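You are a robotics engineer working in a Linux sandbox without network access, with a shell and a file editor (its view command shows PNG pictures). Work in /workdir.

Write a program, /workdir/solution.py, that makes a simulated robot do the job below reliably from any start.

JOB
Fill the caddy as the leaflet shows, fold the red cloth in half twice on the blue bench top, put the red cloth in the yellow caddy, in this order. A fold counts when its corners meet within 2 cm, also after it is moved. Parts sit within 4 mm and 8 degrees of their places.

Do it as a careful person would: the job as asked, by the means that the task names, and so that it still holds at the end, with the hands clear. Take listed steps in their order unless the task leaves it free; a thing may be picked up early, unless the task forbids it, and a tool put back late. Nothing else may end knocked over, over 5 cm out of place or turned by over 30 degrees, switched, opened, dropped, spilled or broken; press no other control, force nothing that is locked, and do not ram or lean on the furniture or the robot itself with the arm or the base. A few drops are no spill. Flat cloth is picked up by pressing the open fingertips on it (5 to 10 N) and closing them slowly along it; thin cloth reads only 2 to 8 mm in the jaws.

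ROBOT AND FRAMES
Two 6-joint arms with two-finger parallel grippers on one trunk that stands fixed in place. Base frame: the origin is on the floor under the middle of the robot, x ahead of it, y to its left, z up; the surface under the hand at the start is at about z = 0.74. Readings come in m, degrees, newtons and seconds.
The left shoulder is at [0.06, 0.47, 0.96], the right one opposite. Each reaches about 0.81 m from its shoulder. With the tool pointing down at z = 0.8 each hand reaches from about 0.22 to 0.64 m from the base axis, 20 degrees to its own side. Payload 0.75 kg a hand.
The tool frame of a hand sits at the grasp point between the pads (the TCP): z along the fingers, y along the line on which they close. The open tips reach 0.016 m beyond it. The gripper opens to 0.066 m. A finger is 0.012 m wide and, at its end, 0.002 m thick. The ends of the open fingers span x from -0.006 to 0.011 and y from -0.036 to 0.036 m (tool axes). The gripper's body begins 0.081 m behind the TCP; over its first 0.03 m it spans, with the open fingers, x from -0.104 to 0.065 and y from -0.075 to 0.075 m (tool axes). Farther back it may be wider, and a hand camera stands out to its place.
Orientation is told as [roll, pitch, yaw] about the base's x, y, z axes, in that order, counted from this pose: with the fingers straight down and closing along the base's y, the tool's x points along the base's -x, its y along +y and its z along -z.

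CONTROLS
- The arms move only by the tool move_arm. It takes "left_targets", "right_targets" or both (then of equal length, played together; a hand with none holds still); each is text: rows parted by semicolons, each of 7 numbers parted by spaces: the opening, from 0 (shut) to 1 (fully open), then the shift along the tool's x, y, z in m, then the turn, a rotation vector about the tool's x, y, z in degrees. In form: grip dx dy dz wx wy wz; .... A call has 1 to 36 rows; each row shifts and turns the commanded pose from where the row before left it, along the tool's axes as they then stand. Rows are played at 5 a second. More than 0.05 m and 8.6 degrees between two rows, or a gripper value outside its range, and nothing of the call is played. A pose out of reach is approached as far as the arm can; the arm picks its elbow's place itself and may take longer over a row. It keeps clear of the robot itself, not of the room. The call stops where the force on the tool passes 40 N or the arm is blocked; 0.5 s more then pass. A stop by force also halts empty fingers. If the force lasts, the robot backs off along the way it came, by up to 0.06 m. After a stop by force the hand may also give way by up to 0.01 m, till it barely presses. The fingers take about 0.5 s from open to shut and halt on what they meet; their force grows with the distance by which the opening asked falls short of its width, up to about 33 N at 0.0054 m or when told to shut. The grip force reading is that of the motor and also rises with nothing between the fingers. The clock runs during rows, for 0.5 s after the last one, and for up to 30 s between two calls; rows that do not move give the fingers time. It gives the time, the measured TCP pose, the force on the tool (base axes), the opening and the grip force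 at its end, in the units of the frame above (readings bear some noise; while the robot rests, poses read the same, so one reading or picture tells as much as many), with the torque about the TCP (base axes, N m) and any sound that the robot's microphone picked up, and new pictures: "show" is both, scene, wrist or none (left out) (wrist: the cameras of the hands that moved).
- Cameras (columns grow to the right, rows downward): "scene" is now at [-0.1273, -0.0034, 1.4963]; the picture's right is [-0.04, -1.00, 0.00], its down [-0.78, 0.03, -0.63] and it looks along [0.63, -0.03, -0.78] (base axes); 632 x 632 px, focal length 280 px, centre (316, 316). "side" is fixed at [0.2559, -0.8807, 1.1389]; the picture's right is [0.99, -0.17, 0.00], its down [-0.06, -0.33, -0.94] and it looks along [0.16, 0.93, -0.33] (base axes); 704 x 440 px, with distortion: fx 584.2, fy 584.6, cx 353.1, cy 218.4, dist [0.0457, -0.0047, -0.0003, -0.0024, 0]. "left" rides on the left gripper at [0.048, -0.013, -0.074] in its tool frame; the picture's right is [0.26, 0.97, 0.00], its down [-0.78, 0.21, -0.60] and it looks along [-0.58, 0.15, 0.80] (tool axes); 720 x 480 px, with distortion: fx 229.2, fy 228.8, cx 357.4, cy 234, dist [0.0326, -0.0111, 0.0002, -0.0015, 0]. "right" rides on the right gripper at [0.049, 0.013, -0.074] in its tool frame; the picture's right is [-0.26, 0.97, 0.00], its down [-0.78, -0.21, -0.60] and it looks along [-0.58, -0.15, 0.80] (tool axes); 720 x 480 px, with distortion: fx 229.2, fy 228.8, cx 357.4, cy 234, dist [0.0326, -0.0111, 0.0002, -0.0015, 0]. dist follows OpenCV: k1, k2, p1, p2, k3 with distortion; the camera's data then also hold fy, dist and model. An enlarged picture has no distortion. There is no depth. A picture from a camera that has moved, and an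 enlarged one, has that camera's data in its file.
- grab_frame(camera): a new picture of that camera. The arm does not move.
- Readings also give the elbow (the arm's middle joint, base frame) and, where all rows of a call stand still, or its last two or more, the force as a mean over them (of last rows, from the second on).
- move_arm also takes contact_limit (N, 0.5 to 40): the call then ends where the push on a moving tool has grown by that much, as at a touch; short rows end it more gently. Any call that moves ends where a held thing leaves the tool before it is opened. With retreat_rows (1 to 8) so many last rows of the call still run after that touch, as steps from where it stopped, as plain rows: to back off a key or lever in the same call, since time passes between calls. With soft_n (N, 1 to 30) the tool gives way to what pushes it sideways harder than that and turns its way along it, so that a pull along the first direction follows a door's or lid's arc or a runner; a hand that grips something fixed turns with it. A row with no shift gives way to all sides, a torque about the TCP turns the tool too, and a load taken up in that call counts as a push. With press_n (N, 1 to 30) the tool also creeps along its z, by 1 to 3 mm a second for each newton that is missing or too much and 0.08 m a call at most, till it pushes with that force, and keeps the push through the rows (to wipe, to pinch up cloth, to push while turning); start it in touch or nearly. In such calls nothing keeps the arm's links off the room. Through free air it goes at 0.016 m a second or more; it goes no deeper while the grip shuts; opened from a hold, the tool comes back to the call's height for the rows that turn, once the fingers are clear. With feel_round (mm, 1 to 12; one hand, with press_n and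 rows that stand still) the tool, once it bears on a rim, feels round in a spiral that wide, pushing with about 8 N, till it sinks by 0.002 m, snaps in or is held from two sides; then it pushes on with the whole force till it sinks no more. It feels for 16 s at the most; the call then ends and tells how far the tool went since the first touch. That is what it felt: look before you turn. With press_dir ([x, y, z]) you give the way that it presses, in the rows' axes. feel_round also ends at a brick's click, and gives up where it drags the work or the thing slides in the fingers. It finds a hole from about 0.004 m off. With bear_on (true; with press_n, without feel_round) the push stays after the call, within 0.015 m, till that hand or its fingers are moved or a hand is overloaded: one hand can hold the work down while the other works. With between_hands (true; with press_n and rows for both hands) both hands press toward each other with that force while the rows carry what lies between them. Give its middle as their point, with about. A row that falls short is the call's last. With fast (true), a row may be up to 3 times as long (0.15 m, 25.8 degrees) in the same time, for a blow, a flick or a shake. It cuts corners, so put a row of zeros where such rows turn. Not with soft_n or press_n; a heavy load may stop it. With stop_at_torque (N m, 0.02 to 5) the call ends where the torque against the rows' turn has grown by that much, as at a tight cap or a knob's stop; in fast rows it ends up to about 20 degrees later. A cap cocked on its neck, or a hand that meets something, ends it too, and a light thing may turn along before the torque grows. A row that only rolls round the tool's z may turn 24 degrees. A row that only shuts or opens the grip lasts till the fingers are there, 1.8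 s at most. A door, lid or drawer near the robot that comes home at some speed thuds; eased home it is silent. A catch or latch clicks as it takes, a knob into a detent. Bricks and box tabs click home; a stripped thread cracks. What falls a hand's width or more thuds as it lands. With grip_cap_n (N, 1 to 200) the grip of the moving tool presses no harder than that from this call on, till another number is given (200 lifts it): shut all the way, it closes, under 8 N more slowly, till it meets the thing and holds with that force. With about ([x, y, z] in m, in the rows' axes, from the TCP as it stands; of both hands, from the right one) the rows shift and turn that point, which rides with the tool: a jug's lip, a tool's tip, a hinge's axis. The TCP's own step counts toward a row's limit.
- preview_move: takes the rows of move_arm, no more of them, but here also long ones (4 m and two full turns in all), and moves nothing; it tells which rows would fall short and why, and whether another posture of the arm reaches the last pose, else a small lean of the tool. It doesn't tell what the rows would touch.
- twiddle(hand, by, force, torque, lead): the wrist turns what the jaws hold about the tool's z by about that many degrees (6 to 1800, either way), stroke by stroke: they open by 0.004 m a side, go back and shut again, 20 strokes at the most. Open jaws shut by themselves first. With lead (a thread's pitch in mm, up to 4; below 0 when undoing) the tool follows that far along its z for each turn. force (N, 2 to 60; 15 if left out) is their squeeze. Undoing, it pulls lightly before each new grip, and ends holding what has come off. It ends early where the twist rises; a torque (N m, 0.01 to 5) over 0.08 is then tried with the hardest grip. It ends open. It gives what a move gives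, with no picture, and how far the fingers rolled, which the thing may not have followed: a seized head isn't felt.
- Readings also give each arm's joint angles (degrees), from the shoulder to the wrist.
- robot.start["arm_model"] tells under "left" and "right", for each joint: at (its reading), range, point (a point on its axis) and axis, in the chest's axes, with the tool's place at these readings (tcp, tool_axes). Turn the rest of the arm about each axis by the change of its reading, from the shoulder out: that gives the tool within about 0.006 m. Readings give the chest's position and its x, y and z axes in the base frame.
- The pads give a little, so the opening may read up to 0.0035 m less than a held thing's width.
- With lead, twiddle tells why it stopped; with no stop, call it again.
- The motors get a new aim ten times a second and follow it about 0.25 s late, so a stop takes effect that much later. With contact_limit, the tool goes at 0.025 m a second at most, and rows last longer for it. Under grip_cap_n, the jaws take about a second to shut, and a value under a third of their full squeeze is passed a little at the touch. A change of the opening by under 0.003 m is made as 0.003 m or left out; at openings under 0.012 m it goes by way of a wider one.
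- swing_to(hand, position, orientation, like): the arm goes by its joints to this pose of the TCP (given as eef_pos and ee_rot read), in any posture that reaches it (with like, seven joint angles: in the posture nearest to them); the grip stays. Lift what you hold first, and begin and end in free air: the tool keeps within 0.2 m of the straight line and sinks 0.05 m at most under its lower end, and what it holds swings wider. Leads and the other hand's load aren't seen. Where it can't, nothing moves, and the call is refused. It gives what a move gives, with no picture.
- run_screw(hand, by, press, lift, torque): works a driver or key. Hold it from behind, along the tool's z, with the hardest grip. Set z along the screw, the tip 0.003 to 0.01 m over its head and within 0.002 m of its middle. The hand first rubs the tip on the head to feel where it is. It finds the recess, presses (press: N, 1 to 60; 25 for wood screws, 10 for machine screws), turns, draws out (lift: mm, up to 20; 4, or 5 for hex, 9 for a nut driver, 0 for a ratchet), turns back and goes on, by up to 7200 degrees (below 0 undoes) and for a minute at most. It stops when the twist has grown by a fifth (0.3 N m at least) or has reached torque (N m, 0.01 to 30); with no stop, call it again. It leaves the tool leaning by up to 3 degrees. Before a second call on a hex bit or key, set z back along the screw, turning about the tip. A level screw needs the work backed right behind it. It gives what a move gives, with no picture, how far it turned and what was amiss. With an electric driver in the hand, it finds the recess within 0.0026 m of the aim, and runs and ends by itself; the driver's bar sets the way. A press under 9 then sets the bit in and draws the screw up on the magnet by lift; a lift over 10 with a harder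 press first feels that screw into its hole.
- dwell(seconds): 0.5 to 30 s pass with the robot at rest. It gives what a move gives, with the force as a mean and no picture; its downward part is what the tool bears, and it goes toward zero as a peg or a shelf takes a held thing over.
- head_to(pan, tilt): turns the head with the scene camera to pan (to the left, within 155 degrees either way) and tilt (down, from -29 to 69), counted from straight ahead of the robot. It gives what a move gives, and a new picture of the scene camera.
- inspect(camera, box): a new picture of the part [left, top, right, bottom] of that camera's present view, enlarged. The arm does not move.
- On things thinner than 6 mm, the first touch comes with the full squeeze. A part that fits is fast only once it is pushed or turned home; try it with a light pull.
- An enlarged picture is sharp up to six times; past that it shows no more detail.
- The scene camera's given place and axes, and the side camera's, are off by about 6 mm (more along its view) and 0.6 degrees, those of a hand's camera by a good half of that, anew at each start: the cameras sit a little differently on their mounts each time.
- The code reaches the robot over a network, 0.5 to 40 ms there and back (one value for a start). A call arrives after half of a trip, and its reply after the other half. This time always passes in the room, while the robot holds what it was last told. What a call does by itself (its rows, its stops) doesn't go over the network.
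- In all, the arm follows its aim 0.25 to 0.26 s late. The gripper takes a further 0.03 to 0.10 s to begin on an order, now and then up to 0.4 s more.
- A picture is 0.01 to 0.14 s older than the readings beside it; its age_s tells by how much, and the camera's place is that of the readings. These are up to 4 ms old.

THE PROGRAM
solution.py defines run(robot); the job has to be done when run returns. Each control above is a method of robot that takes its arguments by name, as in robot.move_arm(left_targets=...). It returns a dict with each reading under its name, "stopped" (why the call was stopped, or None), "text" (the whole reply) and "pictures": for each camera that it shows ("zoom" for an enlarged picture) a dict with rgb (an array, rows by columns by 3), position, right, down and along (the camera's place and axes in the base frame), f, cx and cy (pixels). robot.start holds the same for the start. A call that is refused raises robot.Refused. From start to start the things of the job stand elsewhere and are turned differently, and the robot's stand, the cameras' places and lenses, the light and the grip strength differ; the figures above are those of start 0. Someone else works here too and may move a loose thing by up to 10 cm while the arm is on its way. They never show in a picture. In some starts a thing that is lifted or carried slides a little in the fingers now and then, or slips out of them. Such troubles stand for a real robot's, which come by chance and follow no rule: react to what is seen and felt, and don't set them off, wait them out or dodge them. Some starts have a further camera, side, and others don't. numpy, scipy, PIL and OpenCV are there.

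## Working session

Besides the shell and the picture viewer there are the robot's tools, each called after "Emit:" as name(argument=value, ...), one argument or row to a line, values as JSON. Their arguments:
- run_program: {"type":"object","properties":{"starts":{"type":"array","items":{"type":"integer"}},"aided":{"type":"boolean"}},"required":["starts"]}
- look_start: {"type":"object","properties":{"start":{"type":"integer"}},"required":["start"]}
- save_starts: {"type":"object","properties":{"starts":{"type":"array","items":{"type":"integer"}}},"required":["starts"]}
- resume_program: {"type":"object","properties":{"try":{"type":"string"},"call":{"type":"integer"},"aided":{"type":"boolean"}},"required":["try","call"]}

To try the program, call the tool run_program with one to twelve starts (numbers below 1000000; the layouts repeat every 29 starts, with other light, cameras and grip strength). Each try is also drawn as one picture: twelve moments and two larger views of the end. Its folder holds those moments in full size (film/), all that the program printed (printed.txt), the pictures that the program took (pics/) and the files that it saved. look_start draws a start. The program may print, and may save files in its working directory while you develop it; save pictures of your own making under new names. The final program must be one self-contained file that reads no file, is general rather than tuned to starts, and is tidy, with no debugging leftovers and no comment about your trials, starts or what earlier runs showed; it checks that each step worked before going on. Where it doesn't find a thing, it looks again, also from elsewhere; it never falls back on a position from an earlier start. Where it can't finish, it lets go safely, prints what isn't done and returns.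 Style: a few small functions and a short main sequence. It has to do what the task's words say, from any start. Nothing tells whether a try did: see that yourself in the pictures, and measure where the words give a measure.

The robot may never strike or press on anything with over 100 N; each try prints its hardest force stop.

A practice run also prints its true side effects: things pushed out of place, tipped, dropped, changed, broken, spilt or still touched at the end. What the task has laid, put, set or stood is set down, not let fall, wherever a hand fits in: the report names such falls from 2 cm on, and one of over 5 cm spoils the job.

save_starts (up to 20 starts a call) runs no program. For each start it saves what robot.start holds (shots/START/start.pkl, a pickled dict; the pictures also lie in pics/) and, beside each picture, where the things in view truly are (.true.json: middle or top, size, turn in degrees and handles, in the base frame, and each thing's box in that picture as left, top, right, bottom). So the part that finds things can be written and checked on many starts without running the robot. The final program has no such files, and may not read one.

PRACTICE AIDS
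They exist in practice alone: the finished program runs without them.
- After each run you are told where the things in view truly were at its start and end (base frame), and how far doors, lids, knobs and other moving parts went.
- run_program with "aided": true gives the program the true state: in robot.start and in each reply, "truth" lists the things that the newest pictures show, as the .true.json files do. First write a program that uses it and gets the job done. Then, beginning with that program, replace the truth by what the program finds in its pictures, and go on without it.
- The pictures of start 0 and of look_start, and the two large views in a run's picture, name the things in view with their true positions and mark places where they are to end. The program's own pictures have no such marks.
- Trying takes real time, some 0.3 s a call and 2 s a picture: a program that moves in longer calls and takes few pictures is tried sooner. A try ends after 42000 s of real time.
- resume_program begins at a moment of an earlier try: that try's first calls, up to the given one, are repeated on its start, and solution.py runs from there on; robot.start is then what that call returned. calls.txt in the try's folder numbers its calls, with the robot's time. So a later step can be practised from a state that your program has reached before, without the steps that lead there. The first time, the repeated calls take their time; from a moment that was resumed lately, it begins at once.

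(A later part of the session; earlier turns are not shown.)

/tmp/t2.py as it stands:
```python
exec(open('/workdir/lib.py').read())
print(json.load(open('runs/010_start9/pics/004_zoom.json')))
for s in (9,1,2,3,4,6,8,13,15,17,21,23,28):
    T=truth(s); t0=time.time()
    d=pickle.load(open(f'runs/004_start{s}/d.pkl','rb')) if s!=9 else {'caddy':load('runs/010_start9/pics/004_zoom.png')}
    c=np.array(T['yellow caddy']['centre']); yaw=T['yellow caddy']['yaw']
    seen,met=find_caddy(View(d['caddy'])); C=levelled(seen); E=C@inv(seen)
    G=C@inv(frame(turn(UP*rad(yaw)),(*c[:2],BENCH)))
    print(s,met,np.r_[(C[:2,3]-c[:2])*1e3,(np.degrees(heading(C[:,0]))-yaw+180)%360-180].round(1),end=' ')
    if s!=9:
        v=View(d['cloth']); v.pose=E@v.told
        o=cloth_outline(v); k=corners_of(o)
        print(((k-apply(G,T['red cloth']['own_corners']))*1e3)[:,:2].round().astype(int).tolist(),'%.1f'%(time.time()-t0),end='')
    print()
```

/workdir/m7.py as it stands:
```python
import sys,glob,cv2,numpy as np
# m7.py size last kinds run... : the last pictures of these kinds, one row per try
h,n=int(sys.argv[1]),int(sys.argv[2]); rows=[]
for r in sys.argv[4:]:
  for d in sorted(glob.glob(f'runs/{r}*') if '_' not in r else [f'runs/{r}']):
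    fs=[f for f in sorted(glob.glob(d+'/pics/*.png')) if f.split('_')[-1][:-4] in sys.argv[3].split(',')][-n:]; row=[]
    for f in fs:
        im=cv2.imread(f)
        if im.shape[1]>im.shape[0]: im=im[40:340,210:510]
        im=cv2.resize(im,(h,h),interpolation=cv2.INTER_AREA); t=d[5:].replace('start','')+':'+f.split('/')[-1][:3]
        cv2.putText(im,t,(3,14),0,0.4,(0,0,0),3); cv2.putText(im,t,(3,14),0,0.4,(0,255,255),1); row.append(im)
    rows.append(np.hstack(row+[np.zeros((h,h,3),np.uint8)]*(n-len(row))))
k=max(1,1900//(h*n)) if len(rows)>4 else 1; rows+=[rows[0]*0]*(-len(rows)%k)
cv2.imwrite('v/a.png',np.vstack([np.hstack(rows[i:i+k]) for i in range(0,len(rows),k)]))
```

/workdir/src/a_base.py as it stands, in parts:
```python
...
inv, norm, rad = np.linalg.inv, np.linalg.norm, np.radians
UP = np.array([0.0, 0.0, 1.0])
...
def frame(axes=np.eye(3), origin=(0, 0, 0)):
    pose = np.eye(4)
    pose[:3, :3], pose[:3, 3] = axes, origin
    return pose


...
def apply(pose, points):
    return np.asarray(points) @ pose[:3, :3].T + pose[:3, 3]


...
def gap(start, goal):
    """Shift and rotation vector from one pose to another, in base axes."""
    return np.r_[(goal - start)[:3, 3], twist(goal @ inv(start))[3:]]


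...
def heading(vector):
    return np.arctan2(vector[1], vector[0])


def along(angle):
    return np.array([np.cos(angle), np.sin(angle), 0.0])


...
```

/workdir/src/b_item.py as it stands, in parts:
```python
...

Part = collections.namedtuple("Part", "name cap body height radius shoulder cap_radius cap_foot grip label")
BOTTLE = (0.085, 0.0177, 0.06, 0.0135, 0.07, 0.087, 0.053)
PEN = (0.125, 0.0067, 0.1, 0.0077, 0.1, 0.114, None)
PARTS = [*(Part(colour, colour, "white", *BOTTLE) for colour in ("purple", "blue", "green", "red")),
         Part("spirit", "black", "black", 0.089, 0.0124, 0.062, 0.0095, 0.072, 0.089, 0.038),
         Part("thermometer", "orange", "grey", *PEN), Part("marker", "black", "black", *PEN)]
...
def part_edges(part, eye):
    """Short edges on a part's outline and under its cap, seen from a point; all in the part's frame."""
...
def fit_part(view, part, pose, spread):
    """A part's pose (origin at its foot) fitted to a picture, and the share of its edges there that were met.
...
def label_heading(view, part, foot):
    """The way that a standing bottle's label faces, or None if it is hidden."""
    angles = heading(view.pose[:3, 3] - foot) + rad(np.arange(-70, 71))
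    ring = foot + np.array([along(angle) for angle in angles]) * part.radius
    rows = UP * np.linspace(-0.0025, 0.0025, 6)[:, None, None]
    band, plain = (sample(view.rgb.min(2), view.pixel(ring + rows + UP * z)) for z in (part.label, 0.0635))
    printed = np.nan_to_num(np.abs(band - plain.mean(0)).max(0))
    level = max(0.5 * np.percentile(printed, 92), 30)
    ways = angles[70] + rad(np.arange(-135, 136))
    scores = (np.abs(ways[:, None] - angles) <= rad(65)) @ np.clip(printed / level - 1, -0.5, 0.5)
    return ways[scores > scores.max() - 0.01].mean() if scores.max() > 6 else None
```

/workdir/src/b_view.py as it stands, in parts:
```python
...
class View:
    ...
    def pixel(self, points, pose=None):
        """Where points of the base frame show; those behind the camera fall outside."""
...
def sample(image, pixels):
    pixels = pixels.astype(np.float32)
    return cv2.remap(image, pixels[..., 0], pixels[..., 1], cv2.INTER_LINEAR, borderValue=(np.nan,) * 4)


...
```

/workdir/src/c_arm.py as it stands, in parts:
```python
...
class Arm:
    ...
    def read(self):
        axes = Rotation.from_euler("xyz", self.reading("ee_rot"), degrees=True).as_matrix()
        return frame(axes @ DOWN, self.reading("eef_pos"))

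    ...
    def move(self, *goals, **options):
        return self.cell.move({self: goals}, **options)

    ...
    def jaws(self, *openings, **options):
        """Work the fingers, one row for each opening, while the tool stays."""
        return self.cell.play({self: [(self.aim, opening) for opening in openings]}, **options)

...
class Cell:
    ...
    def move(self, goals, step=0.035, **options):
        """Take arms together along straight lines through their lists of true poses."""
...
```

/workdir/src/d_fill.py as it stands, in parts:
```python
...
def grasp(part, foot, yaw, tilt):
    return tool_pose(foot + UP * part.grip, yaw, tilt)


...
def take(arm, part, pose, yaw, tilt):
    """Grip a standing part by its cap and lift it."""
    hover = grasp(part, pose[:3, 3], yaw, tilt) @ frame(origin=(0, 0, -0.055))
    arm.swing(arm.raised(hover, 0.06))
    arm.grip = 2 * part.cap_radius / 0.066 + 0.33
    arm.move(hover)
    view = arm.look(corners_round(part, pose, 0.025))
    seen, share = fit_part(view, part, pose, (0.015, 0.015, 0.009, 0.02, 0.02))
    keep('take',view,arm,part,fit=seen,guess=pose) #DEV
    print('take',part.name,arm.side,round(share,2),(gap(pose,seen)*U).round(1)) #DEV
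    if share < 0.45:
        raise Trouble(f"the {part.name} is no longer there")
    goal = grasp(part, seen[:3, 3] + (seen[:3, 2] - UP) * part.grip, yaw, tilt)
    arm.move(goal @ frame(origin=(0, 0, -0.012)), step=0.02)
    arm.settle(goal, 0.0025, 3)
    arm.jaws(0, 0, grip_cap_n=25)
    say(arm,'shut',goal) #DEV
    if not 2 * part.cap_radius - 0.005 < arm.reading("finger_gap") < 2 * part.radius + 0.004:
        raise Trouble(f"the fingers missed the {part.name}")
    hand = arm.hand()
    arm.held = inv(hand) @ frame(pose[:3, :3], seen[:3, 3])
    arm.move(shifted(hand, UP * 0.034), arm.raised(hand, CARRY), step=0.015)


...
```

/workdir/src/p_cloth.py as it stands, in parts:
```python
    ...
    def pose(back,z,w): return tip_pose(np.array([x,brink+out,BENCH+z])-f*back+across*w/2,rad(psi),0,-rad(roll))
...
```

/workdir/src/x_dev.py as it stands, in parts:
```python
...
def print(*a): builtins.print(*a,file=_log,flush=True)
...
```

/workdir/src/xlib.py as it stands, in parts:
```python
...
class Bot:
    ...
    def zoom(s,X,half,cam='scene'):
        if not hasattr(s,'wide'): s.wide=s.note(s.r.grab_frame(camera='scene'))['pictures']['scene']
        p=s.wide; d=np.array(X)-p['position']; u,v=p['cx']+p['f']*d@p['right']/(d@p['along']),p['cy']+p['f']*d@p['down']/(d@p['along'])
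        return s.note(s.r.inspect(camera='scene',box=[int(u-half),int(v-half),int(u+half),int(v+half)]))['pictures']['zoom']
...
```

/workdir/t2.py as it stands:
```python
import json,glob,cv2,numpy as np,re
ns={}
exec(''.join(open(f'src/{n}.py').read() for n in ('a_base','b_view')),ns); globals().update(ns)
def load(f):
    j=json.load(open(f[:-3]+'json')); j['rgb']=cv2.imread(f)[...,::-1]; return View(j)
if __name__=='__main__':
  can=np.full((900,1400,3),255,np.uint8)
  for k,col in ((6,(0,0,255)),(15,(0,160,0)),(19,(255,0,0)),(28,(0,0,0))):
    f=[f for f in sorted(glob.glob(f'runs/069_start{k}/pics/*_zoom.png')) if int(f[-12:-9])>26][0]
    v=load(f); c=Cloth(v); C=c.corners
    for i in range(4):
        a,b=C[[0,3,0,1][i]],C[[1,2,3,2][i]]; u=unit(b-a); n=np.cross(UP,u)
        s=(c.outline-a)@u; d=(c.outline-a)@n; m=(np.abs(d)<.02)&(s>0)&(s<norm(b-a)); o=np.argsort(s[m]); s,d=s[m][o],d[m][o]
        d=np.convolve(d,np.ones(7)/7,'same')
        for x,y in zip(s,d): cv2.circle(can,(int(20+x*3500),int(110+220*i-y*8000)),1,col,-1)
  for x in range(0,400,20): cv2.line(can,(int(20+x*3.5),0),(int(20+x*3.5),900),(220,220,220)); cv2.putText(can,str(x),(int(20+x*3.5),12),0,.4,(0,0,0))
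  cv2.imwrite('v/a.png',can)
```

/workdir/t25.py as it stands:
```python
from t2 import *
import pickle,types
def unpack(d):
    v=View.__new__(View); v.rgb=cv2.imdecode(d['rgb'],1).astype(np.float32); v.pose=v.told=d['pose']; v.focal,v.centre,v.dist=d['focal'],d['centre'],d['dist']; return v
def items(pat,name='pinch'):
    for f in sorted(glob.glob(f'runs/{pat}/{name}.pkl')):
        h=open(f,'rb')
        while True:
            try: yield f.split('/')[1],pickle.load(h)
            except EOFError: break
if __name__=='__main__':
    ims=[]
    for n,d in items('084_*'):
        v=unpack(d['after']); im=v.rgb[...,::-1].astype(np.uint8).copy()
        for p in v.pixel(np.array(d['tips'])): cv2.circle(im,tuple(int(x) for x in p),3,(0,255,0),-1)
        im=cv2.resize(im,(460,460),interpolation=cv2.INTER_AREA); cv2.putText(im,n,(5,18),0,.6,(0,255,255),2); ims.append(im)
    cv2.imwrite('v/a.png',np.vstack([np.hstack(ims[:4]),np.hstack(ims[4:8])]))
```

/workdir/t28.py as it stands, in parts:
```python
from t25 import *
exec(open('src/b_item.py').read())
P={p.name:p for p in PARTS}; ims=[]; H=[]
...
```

```bash
cd /workdir && sed -n '/^SAVE fill/,$p' runs/088_start67/log.txt | grep -vE "^calib|^over|^sight|^  seen|^slid|^felt" | sed 's/array//; s/  */ /g; s/, /,/g' | cut -c1-190; grep -E "^(held scene|stood|seated spirit|loc spirit|plan)" runs/088_start67/log.txt | sed 's/array//; s/  */ /g'| cut -c1-130
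```

```text
SAVE fill 489.5
C see 490.7 [241,295,1] rel [[20,-383,1],[319,-376,0],[299,6,0]] S 493 pairs 299 299 0.742 1.0 
C see 491.8 [241,295,1] rel [[20,-383,1],[319,-376,0],[299,6,0]] S 493 pairs 299 299 0.742 1.0 
FIRM [(0.0027,7.1),(0.0026,5.8)]
Q | t6 -4 [22,22] =-5 g24 | t6 -13 [13,32] =6 g22
drawn [19,8]
C see 536.3 [471,390,1] rel [[-2,-381,0],[-2,-392,1],[5,-10,1]] S 392 pairs 11 11 0.759 0.54 
SAVE fold1 537.1
C see 538.1 [471,390,1] rel [[-2,-381,0],[-2,-392,1],[5,-10,1]] S 392 pairs 11 11 0.759 0.54 
brink 0.6286
C see 555.0 [471,390,1] rel [[-2,-381,0],[-2,-392,1],[5,-10,1]] S 392 pairs 11 11 0.759 0.54 
edge [ 26.4 -274.9 -0.9] 0.39
F edge [[-6,2,1],[-1,-8,2],[-2,-379,1],[-2,-390,2]] d [-1,382] S 392 0.0656
C see 575.8 [443,654,-9] rel [[-8,-379,10],[-8,-389,11],[4,-8,11]] S 389 pairs 14 10 0.759 0.53 
edge [-3.2 -8.3 -1.7] 0.39
F edge [[-4,0,-9],[0,-8,2],[-1,-379,1],[-1,-389,2]] d [-1,380] S 389 0.0656
C see 588.7 [447,659,-15] rel [[-9,-376,16],[-9,-386,17],[4,-6,12]] S 386 pairs 14 10 0.759 0.53 
edge [ 2.3 -0.5 -2. ] 0.39
F edge [[-6,-3,-15],[-1,-9,-3],[-2,-379,1],[-1,-389,2]] d [-2,378] S 386 0.0656
align [-7,3,0]
align [2,0,0]
under l t 606.6 [0.392 0.622 0.747] [-1.8 -2.1 0.2 -0.5 -0.1 0.1] F [8.6,5.3,-7.1] gap 0.066 0.0
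shut l t 609.6 [0.394 0.645 0.761] [-0.6 1.1 1.9 -0.1 0.7 0.1] F [-3.7,-3.8,2.7] gap 0.0026 33.1
F shut [[-9,-2,18],[-2,-9,11],[-2,-379,1],[-1,-389,2]] d [-4,379] S 387 0.0026
 tool [[-52,15,-24],[-58,-271,222],[-59,-280,227],[-58,14,-15]] 0.0026 33.1
switch [-4. -1.1 -1.7 0.1 0.1 0.2]
drift [0,0,0] 0.39
F mid [[-6,-338,77],[-9,-351,55],[-2,-379,1],[-1,-389,2]] d [-6,39] S 91 0.0024
laid l t 617.0 [0.389 0.288 0.766] [-0.4 -1.6 -0.8 -0. 0.1 -0. ] F [-7.2,7.2,3.7] gap 0.0024 33.3
F laid [[-3,-381,21],[4,-379,13],[-2,-379,1],[-1,-389,2]] d [2,4] S 21 0.0024
F fold2 [[-3,-382,7],[2,-377,5],[-6,-376,1],[-5,-387,2]] d [5,2] S 13 0.0264
C see 624.8 [437,280,7] rel [[-3,6,-6],[-3,-5,-5],[5,5,-2]] S 13 pairs 7 11 0.774 0.28 
SAVE fold 625.6
haul 1.1 11 [-0.043 0.122 0.029] [-180. 0.] [ 0.539 -0.385] 142
the caddy isn't where it was; trying again
caddy [ 0.491 -0.358] 179.0 off plan [-48. 26. 37.] seen [1. 0. 0.] [[-1,-2,-1],[0,-2,0],[0,-1,0],[-1,-2,0],[0,0,-142],[1,-1,-44],[0,0,-45]]
haul 1.1 11 [-0.043 0.122 0.029] [-180. 0.] [ 0.539 -0.385] 142
the caddy isn't where it was; trying again
caddy [ 0.491 -0.358] 179.0 off plan [-48. 27. 37.] seen [1. 0. 0.] [[-1,-2,-1],[0,-2,0],[0,-1,0],[-1,-2,0],[0,0,-142],[1,-1,-44],[0,0,-45]]
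haul 1.1 11 [-0.043 0.122 0.029] [-180. 0.] [ 0.539 -0.385] 142
the caddy isn't where it was; trying again
caddy [ 0.491 -0.358] 179.0 off plan [-48. 27. 37.] seen [1. 0. 0.] [[-1,-2,-1],[0,-2,0],[0,-1,0],[-1,-2,0],[0,0,-142],[1,-1,-44],[0,0,-45]]
haul 1.1 11 [-0.043 0.122 0.029] [-180. 0.] [ 0.539 -0.385] 142
the caddy isn't where it was; trying again
caddy [ 0.491 -0.358] 179.0 off plan [-48. 27. 37.] seen [1. 0. 0.] [[-1,-2,-1],[0,-2,0],[0,-1,0],[-1,-2,0],[0,0,-142],[1,-1,-44],[0,0,-45]]
haul 1.1 11 [-0.043 0.122 0.029] [-180. 0.] [ 0.539 -0.385] 142
the caddy isn't where it was; trying again
caddy [ 0.491 -0.358] 179.0 off plan [-48. 27. 37.] seen [1. 0. 0.] [[-1,-2,-1],[0,-2,0],[0,-1,0],[-1,-2,0],[0,0,-142],[1,-1,-44],[0,0,-45]]
haul 1.1 11 [-0.043 0.122 0.029] [-180. 0.] [ 0.539 -0.385] 142
the caddy isn't where it was; trying again
caddy [ 0.491 -0.358] 179.0 off plan [-48. 27. 37.] seen [ 1. -0. 0.] [[-1,-2,-1],[0,-2,0],[0,-1,0],[-1,-2,0],[0,0,-142],[1,-1,-44],[0,0,-45]]
haul 1.1 11 [-0.043 0.122 0.029] [-180. 0.] [ 0.539 -0.385] 142
the caddy isn't where it was; trying again
caddy [ 0.491 -0.358] 179.0 off plan [-48. 27. 37.] seen [1. 0. 0.] [[-1,-2,-1],[0,-2,0],[0,-1,0],[-1,-2,0],[0,0,-142],[1,-1,-44],[0,0,-45]]
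Traceback (most recent call last):
 File "solution.py",line 1775,in run
 step(cell)
 ~~~~^^^^^^
 File "solution.py",line 1744,in put_away
 haul(cell,BERTH)
 ~~~~^^^^^^^^^^^^^
 File "solution.py",line 1204,in haul
 raise Trouble("the caddy doesn't slide to its place")
<run_path>.Trouble: the caddy doesn't slide to its place

Stopped,because the caddy doesn't slide to its place. Not done: put the cloth in the caddy,check it all.
plan right [ 0.39 -0.398 0.745] [ 0. 130. 325.]
plan right [ 0.391 -0.351 0.745] [ 0. 20. -39.]
plan right [ 0.36 -0.18 0.74] [ 0. 60. 284.]
held scene 0 0.83 0.78 [ 3.7 2.4 -0.8 0.6 -0. 0. ] [ 4.2 1.7 0.4 0.5 -0.1 0. ] foot [-3.8 -1.3 86. ]
held scene 1 0.79 0.81 [ 1.2 -1.5 2.9 -0.1 0.3 0. ] [ 2.3 -2.9 5.5 0. 0.3 0. ] foot [-2.6 -2.9 83.2]
stood green (([-1.8, -0.1, -0.5]), -35, 0)
plan right [ 0.392 -0.304 0.745] [ 0. 110. 363.]
plan right [ 0.36 -0.18 0.74] [ 0. 120. 368.]
held scene 0 0.83 0.84 [ 1.4 0.5 0.9 0.7 -0.1 0. ] [ 1.3 0.5 0.6 0.3 -0.2 0. ] foot [ 1.2 -1.5 83.4]
held scene 1 0.8 0.81 [ 0.5 -0.9 1.4 -0.1 -0.2 -0. ] [-0.3 -0.1 -0.2 -0.4 -0.1 -0. ] foot [ 2. -0.9 82. ]
stood red (([-1.8, -0.1, -0.5]), -20, 1)
plan right [ 0.393 -0.257 0.745] [ 0. 70. 338.]
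loc spirit [ 0.225 -0.136 0.74 ] True (([-0.6, 0.5, -0.6]), -141, 0)
plan right [ 0.39 -0.435 0.745] [ 0. 140. 358.]
seated spirit [1.] (([-0.4, -0.2, 0.5]), -142, 0)
plan right [ 0.407 -0.465 0.745] [ 25. 30. 359.]
plan right [ 0.36 -0.18 0.74] [ 34. 30. 400.]
held scene 1 0.61 0.69 [ 1.6 0.8 -1.6 -0.8 -0.3 -0. ] [ 13.2 -5.9 -19.4 -5.4 -8.5 -0.2] foot [66.1 -0.4 96.8]
held scene 1 0.63 0.67 [ 0.1 -0.2 -0.4 -0.4 0. 0. ] [ 9.6 -5.6 -15.1 -4.3 -7.4 -0.2] foot [66.4 -0.6 97.2]
stood marker (([-0.8, -0.1, -0.5]), -14, 1)
plan right [ 0.372 -0.465 0.745] [ 0. 40. 359.]
```

```bash
cd /workdir && cat > t29.py <<'E'
# t29.py run tags part [n]: kept pictures with the fit drawn
from t25 import *
import sys
exec(open('src/b_item.py').read())
P={p.name:p for p in PARTS}; ims=[]
for spec in sys.argv[1:]:
  run,tags,part,sel=spec.split(':')
  L=[d for n,d in items(run,'d') if d['tag'] in tags.split(',') and d['k'].startswith(part)]
  for d in eval('L[%s]'%sel.replace(';',':')):
    v=unpack(d); im=v.rgb[...,::-1].astype(np.uint8).copy(); p=P[d['k']]
    for key,col in (('guess',(255,0,255)),('fit',(0,255,0))):
        if key in d:
            e=apply(d[key],part_edges(p,apply(inv(d[key]),v.pose[:3,3])))
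            for q in v.pixel(e[0,::3]): cv2.circle(im,tuple(int(x) for x in q),2,col,-1)
    h=400; im=cv2.resize(im,(im.shape[1]*h//im.shape[0],h),interpolation=cv2.INTER_AREA); w=im.shape[1]; im=im[:,(w-h)//2:(w+h)//2].copy()
    cv2.putText(im,run[4:]+' '+d['tag'],(4,16),0,.5,(0,255,255),2); ims.append(im)
ims+=[ims[0]*0]*(-len(ims)%4 if len(ims)>4 else 0); cv2.imwrite('v/a.png',np.vstack([np.hstack(ims[i:i+4]) for i in range(0,len(ims),4)]))
E
python3 t29.py '088_start59:cand,take:therm:-3;-1' '088_start64:cand,take:marker:0;3' '088_start67:cand,take,held:spirit:0;3'; grep -E "^calib" runs/088_start67/log.txt | tail -3; grep -E "^(cand|loc|take) marker" runs/088_start64/log.txt | head -4; grep -E "therm" runs/088_start59/log.txt | head -9 | cut -c1-150
```

```text
calib right 68
calib right 68
calib right 68
cand marker 0.87 0.62 True [ 0.698 -0.129  0.74 ]
loc marker [ 0.698 -0.129  0.74 ] True (array([14.9, -1.7, -4.6]), -164, 0)
take marker right 0.28 [ 2.4 11.  -7.2  0.4 -0.8  0. ]
cand marker 0.87 0.62 True [ 0.699 -0.129  0.739]
cand thermometer 0.61 0.77 True [ 0.606 -0.004  0.74 ]
loc thermometer [ 0.606 -0.004  0.74 ] True (array([ 6.6, -0.8, -4.2]), -166, 0)
take thermometer right 0.78 [-7.8  2.4  5.5  0.3 -0.1 -0. ]
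stood thermometer (array([-1.1,  2.3, -0.5]), 15, 3)
cand thermometer 0.26 0.85 True [ 0.316 -0.141  0.745]
loc thermometer [ 0.316 -0.141  0.745] True (array([-2.9,  2.6,  5.3]), -147, 0)
take thermometer right 0.95 [ 2.  -3.3 -1.1  0.1 -0.6 -0. ]
the fingers missed the thermometer; trying again
seated thermometer [0.] (array([ 105.7, -274.1,   59.5]), -33, 89)
```

View /workdir/v/a.png

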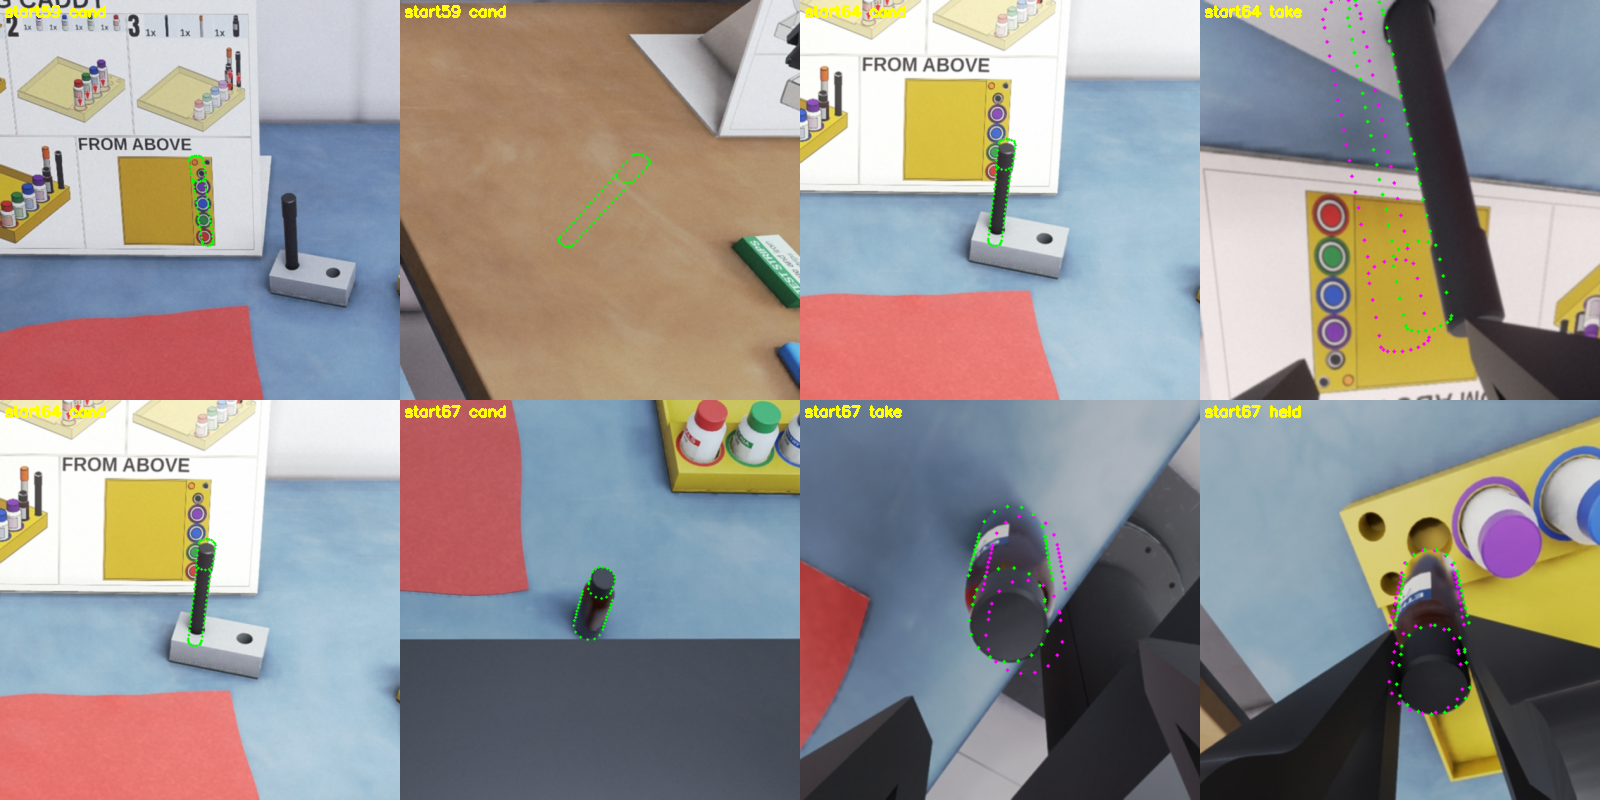

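```bash
cd /workdir && python3 t29.py '088_start59:take,held:therm:0;8' ; sed -n '/^loc thermometer/,/missed/p' runs/088_start59/log.txt | grep -v "^over" | sed 's/array//; s/  */ /g' | cut -c1-150; grep -nE " 2(8[5-9]|9[0-2])\.[0-9]" runs/088_start59/calls.txt | cut -c1-150 | head; ls runs/088_start59/film | tr '\n' ' '
```

```text
loc thermometer [ 0.606 -0.004 0.74 ] True (([ 6.6, -0.8, -4.2]), -166, 0)
plan right [ 0.32 -0.14 0.74] [ 44. 40. 383.]
take thermometer right 0.78 [-7.8 2.4 5.5 0.3 -0.1 -0. ]
shut r t 257.6 [ 0.598 -0.002 0.861] [-0. 0.5 1. 0. -0.3 0.1] F [-12.9, -12.2, 1.9] gap 0.0146 22.9
held 1 0.81 0.75 [ 0.8 0.2 -0.8 0.3 -0.4 0. ] [-1.4 -1.2 -1.8 -1.1 1.8 -0. ] foot [80. -0.1 83.6]
held scene 1 0.29 0.36 [ 0.9 -0.2 -0.5 -1.6 0.7 0. ] [ 32.4 -38. 22.5 -13.5 -13.5 0.3] foot [79.9 -0.8 84.3]
held scene 1 0.29 0.26 [-1.1 0.1 3. -1.6 2.1 0. ] [ 0.8 18.2 13.5 10. -3.5 -0. ] foot [78.5 0.7 80.9]
 low [ 0.2 -1.1 30.4] 0.002 0.0 [0.2, -1.5, 4.1]
 low [ 0.2 -0.2 28.5] 0.002 0.9 [-1.5, -0.2, 3.5]
 low [ 0.4 0.1 26.5] 0.002 0.8 [-1.2, 0.2, 3.6]
 low [ 0.7 0. 25.2] 0.002 1.1 [2.2, 0.4, 3.9]
 low [ 0.3 0.4 23.4] 0.002 0.5 [1.6, 1.1, 3.7]
 low [-1.2 -1.7 21.4] 0.002 0.0 [0.3, -3.9, 1.8]
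 low [ 3.1 1.4 20.9] 0.002 5.6 [-2.3, -1.6, 10.9]
stood thermometer (([-1.1, 2.3, -0.5]), 15, 3)
cand thermometer 0.26 0.85 True [ 0.316 -0.141 0.745]
loc thermometer [ 0.316 -0.141 0.745] True (([-2.9, 2.6, 5.3]), -147, 0)
plan right [ 0.467 -0.363 0.745] [ 0. 50. 377.]
take thermometer right 0.95 [ 2. -3.3 -1.1 0.1 -0.6 -0. ]
shut r t 290.4 [ 0.319 -0.146 0.857] [ 1.7 -1.6 -1. -0.2 -0. 0.5] F [-1.2, -0.5, 2.9] gap 0.0 18.3
the fingers missed the thermometer; trying again
278:278 286.1 s swing_to
279:279 287.0 s move_arm
280:280 287.0 s inspect
281:281 288.4 s move_arm
282:282 289.1 s move_arm
283:283 290.4 s move_arm
284:284 291.9 s move_arm
00_0s.png 01_18s.png 02_35s.png 03_56s.png 04_80s.png 05_96s.png 06_120s.png 07_141s.png 08_178s.png 09_221s.png 10_260s.png 11_313s.png 
```

View /workdir/v/a.png

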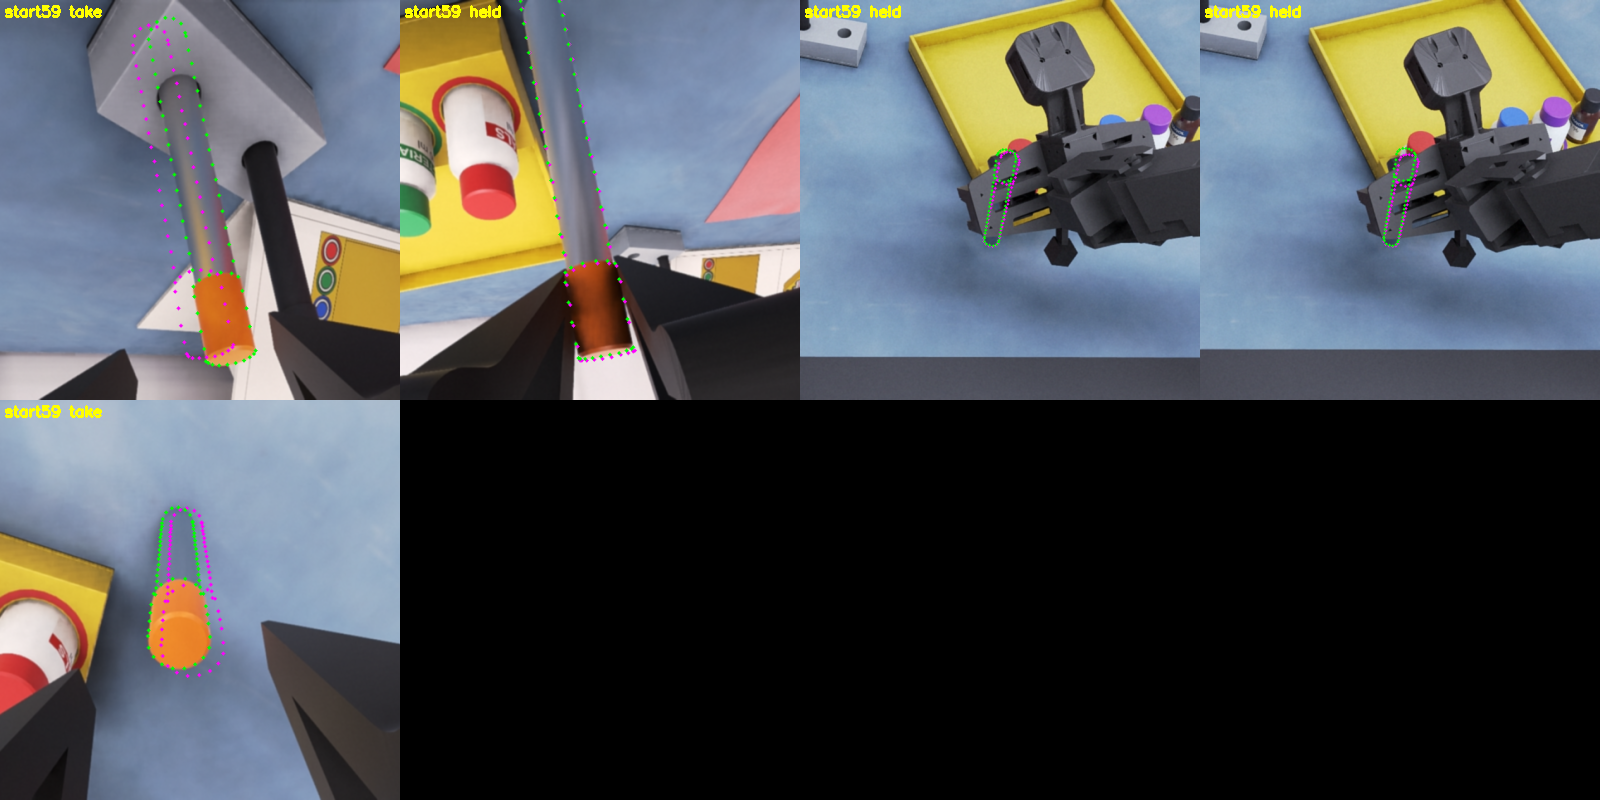

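```bash
cd /workdir && cp solution.py /tmp/full.py && cat > solution.py <<'E'
def run(robot):
    def show(r):
        print([ (t['centre'],t.get('tilt')) for t in r.get('truth',[]) if t['name'].startswith('thermo')],r.get('right_eef_pos'),r.get('right_ee_rot'),r.get('right_finger_gap'))
    box=[300,130,480,250]
    show(robot.start)
    show(robot.inspect(camera='right',box=[210,160,510,360]))
    for g in (0.42,0.33,0.27,0.0):
        show(robot.move_arm(right_targets=f"{g} 0 0 0 0 0 0",grip_cap_n=25))
        show(robot.inspect(camera='right',box=[210,160,510,360]))
E
```

```text
(no output)
```

Emit:
resume_program(
  try="088_start59",
  call=282,
  aided=true,
)

```text
start 59: the program ran to its end; ended at 293 s after 9 calls; force stops 0; side effects: caddy thermometer is still touched; picture: runs/089_start59/film.png
truly, at the start (base frame, m): red capped bottle middle [0.308, -0.314, 0.782], turned -110.0 degrees; green capped bottle middle [0.263, -0.097, 0.782], turned -115.0 degrees; blue capped bottle middle [0.271, -0.213, 0.782], turned -103.0 degrees; purple capped bottle middle [0.295, -0.425, 0.782], turned 11.0 degrees; small spirit bottle middle [0.258, -0.034, 0.785], turned 154.0 degrees; thermometer case middle [0.597, 0.004, 0.807], turned -104.0 degrees; black labelling marker middle [0.609, 0.05, 0.807], turned -104.0 degrees; red cloth middle [0.398, 0.266, 0.741], its own corners [[0.214, 0.437, 0.741], [0.277, 0.059, 0.742], [0.573, 0.1, 0.741], [0.509, 0.477, 0.741]], 100% lying open; blue bench top top [0.56, 0.105, 0.74], turned -90.0 degrees; yellow caddy top [0.537, -0.219, 0.745], turned -163.0 degrees; pen stand middle [0.603, 0.027, 0.755], turned -104.0 degrees; yellow caddy middle [0.51, -0.227, 0.757],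 turned -163.0 degrees
truly, at the end (base frame, m): red capped bottle middle [0.385, -0.162, 0.787], turned -164.0 degrees; green capped bottle middle [0.399, -0.207, 0.787], turned -161.0 degrees; blue capped bottle middle [0.414, -0.252, 0.787], turned -160.0 degrees; purple capped bottle middle [0.427, -0.296, 0.787], turned -162.0 degrees; small spirit bottle middle [0.438, -0.333, 0.789], turned -158.0 degrees; thermometer case middle [0.317, -0.136, 0.803], turned -123.0 degrees; black labelling marker middle [0.609, 0.05, 0.807], turned -104.0 degrees; red cloth middle [0.398, 0.266, 0.741], its own corners [[0.214, 0.437, 0.741], [0.277, 0.059, 0.742], [0.573, 0.1, 0.741], [0.509, 0.477, 0.741]], 100% lying open; blue bench top top [0.56, 0.105, 0.74], turned -90.0 degrees; yellow caddy top [0.537, -0.219, 0.745], turned -163.0 degrees; yellow caddy middle [0.51, -0.227, 0.757], turned -163.0 degrees; pen stand middle [0.603, 0.027, 0.755], turned -104.0 degrees
[([0.316, -0.135, 0.802], 0)] [0.3165, -0.1419, 0.8547] [-1.5, 1.0, 50.7] 0.0367
[([0.316, -0.135, 0.802], 0)] None None None
[([0.316, -0.135, 0.802], 0)] [0.3168, -0.1424, 0.8532] [-1.7, 1.1, 50.9] 0.0276
[([0.316, -0.135, 0.802], 0)] None None None
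[([0.316, -0.135, 0.802], 0)] [0.3163, -0.1434, 0.8513] [-1.7, 1.2, 51.0] 0.0216
[([0.316, -0.135, 0.802], 0)] None None None
[([0.316, -0.135, 0.803], 1)] [0.3163, -0.1435, 0.8512] [-1.7, 1.2, 51.0] 0.0178
[([0.316, -0.135, 0.803], 1)] None None None
[([0.317, -0.136, 0.803], 1)] [0.3164, -0.1435, 0.8512] [-1.7, 1.2, 51.0] 0.0132
[([0.317, -0.136, 0.803], 1)] None None None
```

```bash
cd /workdir && cp /tmp/full.py solution.py; python3 - <<'E'
import cv2,glob,numpy as np
fs=sorted(glob.glob('runs/089_start59/pics/*zoom.png'))[-5:]
cv2.imwrite('v/a.png',np.hstack([cv2.resize(cv2.imread(f)[:,120:600],(360,360)) for f in fs]))
E
```

```text
(no output)
```

View /workdir/v/a.png

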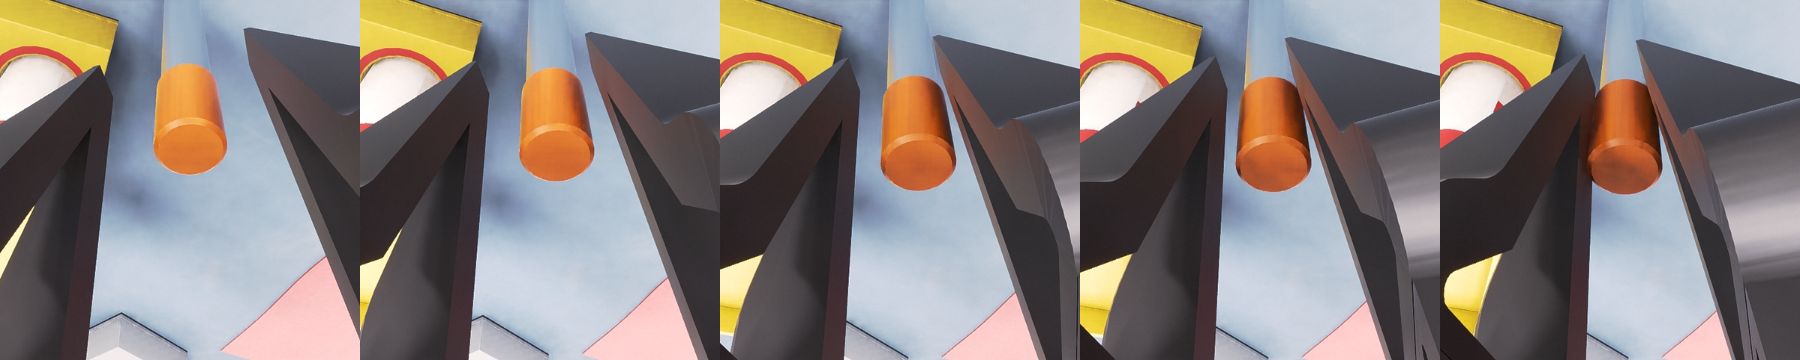

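```bash
cd /workdir && cat > t30.py <<'E'
from t25 import *
import sys,os
exec(open('src/b_item.py').read())
P={p.name:p for p in PARTS}
if not os.path.exists('lab.pkl'):
    L=[]
    for pat in ('018_*','019_*','020_*','088_*'):
        try:
            for n,d in items(pat,'d'):
                for d in (d if isinstance(d,list) else [d]):
                    if d['tag'] in('cand','take') and P[d['k']].label and d['truth'] and norm(d['fit'][:2,3]-d['truth']['centre'][:2])<.02 and d['truth']['tilt']<5: L.append((n,d))
        except Exception as e: print(pat,e)
    pickle.dump(L,open('lab.pkl','wb'))
L=pickle.load(open('lab.pkl','rb')); R={}
for i,(n,d) in enumerate(L):
    v=unpack(d); p=P[d['k']]; foot=d['fit'][:3,3]; true=rad(d['truth']['yaw']-90)
    w=label_heading(v,p,foot); rel=(np.degrees(true-heading(v.pose[:3,3]-foot))+180)%360-180
    R.setdefault((d['tag'],p.name=='spirit'),[]).append((round(rel),None if w is None else round((np.degrees(w-true)+180)%360-180),i))
for k,r in R.items():
    e=np.array([x[1] for x in r if x[1] is not None]); print(k,len(r),'seen',len(e),'rms(<15)',np.sqrt(np.mean(e[abs(e)<15]**2)).round(1),'bad',[x for x in r if x[1] is not None and abs(x[1])>5],'none',sorted(abs(x[0]) for x in r if x[1] is None)[:12])
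E
python3 t30.py
```

```text
('take', False) 118 seen 55 rms(<15) 1.5 bad [(17, -40, 18), (1, 19, 29), (-7, 15, 43), (10, -24, 44), (8, -26, 53), (-4, 44, 61), (-11, 31, 121), (3, 19, 127), (-13, 34, 151), (4, -27, 163), (7, 32, 241), (-16, 65, 243), (13, -32, 261)] none [4, 34, 40, 41, 41, 44, 50, 52, 54, 57, 58, 59]
('take', True) 40 seen 24 rms(<15) 3.6 bad [(-173, 80, 12), (-162, -119, 13), (22, -11, 34), (-131, 19, 65), (-165, -80, 159), (49, -8, 161), (-163, 70, 237)] none [81, 126, 136, 151, 163, 164, 164, 164, 165, 165, 165, 165]
('cand', False) 83 seen 67 rms(<15) 0.8 bad [] none [131, 131, 131, 137, 139, 139, 146, 147, 147, 148, 150, 153]
('cand', True) 25 seen 14 rms(<15) 2.5 bad [(-123, 6, 74), (-147, -141, 264)] none [162, 162, 167, 167, 167, 168, 168, 168, 168, 168, 179]
```

```bash
cd /workdir && cat > t31.py <<'E'
from t25 import *
exec(open('src/b_item.py').read())
p=[q for q in PARTS if q.name=='spirit'][0]; ims=[]
for n,d in pickle.load(open('lab.pkl','rb')):
    if d['k']!='spirit' or d['tag']!='cand': continue
    v=unpack(d); foot=d['fit'][:3,3]; h=heading(v.pose[:3,3]-foot); rel=(d['truth']['yaw']-90-np.degrees(h)+180)%360-180
    ring=foot+np.array([along(a) for a in h+rad(np.arange(-80,81))])*p.radius
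    im=np.nan_to_num(sample(v.rgb,v.pixel(ring+UP*np.arange(.07,0,-.0005)[:,None,None])))[...,::-1]
    im=np.clip(im*1.5,0,255).astype(np.uint8).copy(); cv2.putText(im,'%d'%rel,(2,135),0,.4,(0,255,255),1); ims.append(np.pad(im,((2,2),(2,2),(0,0))))
ims+=[ims[0]*0]*(-len(ims)%9); cv2.imwrite('v/a.png',np.vstack([np.hstack(ims[i:i+9]) for i in range(0,len(ims),9)]))
E
python3 t31.py
```

```text
(no output)
```

View /workdir/v/a.png

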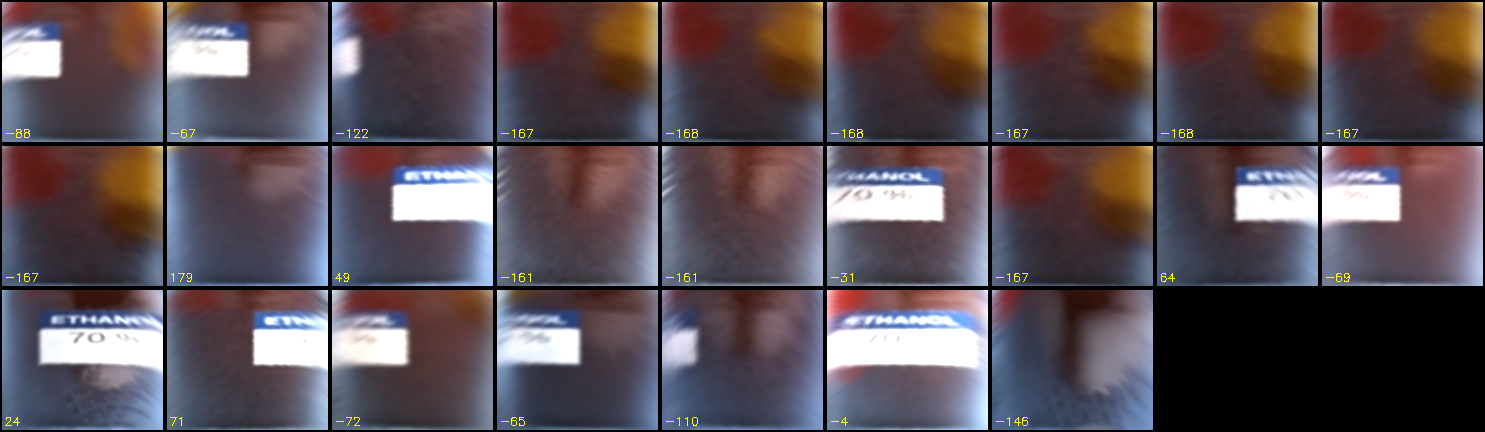

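```bash
cd /workdir && cat > ed.py <<'E'
def sub(f,a,b,n=1):
    f=f'/workdir/src/{f}.py'; s=open(f).read(); assert s.count(a)>=1,(f,a); open(f,'w').write(s.replace(a,b,n))
def cut(f,a,b,new):
    f=f'/workdir/src/{f}.py'; s=open(f).read(); i=s.index(a); j=s.index(b,i+1) if b else len(s); open(f,'w').write(s[:i]+new+s[j:])
E
python3 - <<'E'
from ed import *
sub('b_item','0.087, 0.053)','0.087, (0.053, 0.0635))')
sub('b_item','0.089, 0.038)','0.089, (0.037, 0.028))')
sub('b_item','for z in (part.label, 0.0635))','for z in part.label)')
sub('b_item','Part = collections','# Heights count from the foot; label holds one height on the label and one beside it.\nPart = collections')
sub('d_fill','''    seen, share = fit_part(view, part, pose, (0.015, 0.015, 0.009, 0.02, 0.02))
''','''    seen, share = fit_part(view, part, pose, (0.015, 0.015, 0.009, 0.02, 0.02))
    if share < 0.55:
        seen, share = fit_part(view, part, pose, (0.027, 0.027, 0.012, 0.03, 0.03))
''')
sub('d_fill','''part.grip, yaw, tilt)
    arm.move(goal @''','''part.grip, yaw, tilt) @ frame(origin=(-0.0015, 0, 0))
    arm.move(goal @''')
sub('d_fill','''    arm.jaws(0, 0, grip_cap_n=25)''','''    arm.jaws(*np.arange(arm.grip - 0.07, (2 * part.cap_radius - 0.002) / 0.066, -0.055), 0, 0, grip_cap_n=25)''')
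E
python3 t30.py | grep cand; cat > t32.py <<'E'
from t25 import *
exec(open('src/b_item.py').read())
P={p.name:p for p in PARTS}
for n,d in items('088_start64','d'):
    if d['tag']=='take' and d['k'] in('marker','thermometer'):
        s,sh=fit_part(unpack(d),P[d['k']],d['guess'],(0.027,0.027,0.012,0.03,0.03)); print(d['k'],round(sh,2),(gap(d['guess'],s)*1e3).round()[:3],(gap(d['guess'],d['fit'])*1e3).round()[:3])
E
python3 t32.py; python3 m7.py 420 2 right 088_start67
```

```text
('cand', False) 83 seen 67 rms(<15) 0.8 bad [] none [131, 131, 131, 137, 139, 139, 146, 147, 147, 148, 150, 153]
('cand', True) 25 seen 13 rms(<15) 2.1 bad [] none [147, 162, 162, 167, 167, 167, 168, 168, 168, 168, 168, 179]
thermometer 0.53 [-10.   7.   2.] [-10.   7.   3.]
thermometer 0.74 [ 1. -2. -2.] [ 1. -2. -2.]
marker 0.71 [-25.  10.   6.] [ 2. 11. -7.]
marker 0.71 [-28.   9.   7.] [ 3. 13.  5.]
marker 0.74 [-25.  10.   5.] [ 13. -16.   8.]
marker 0.76 [-26.  10.   5.] [ 15. -16.   8.]
marker 0.74 [-26.  10.   5.] [ 2. 11. -7.]
marker 0.74 [-25.  10.   5.] [ 9. 16. -4.]
marker 0.73 [-28.  10.   5.] [ 5. 15. -8.]
```

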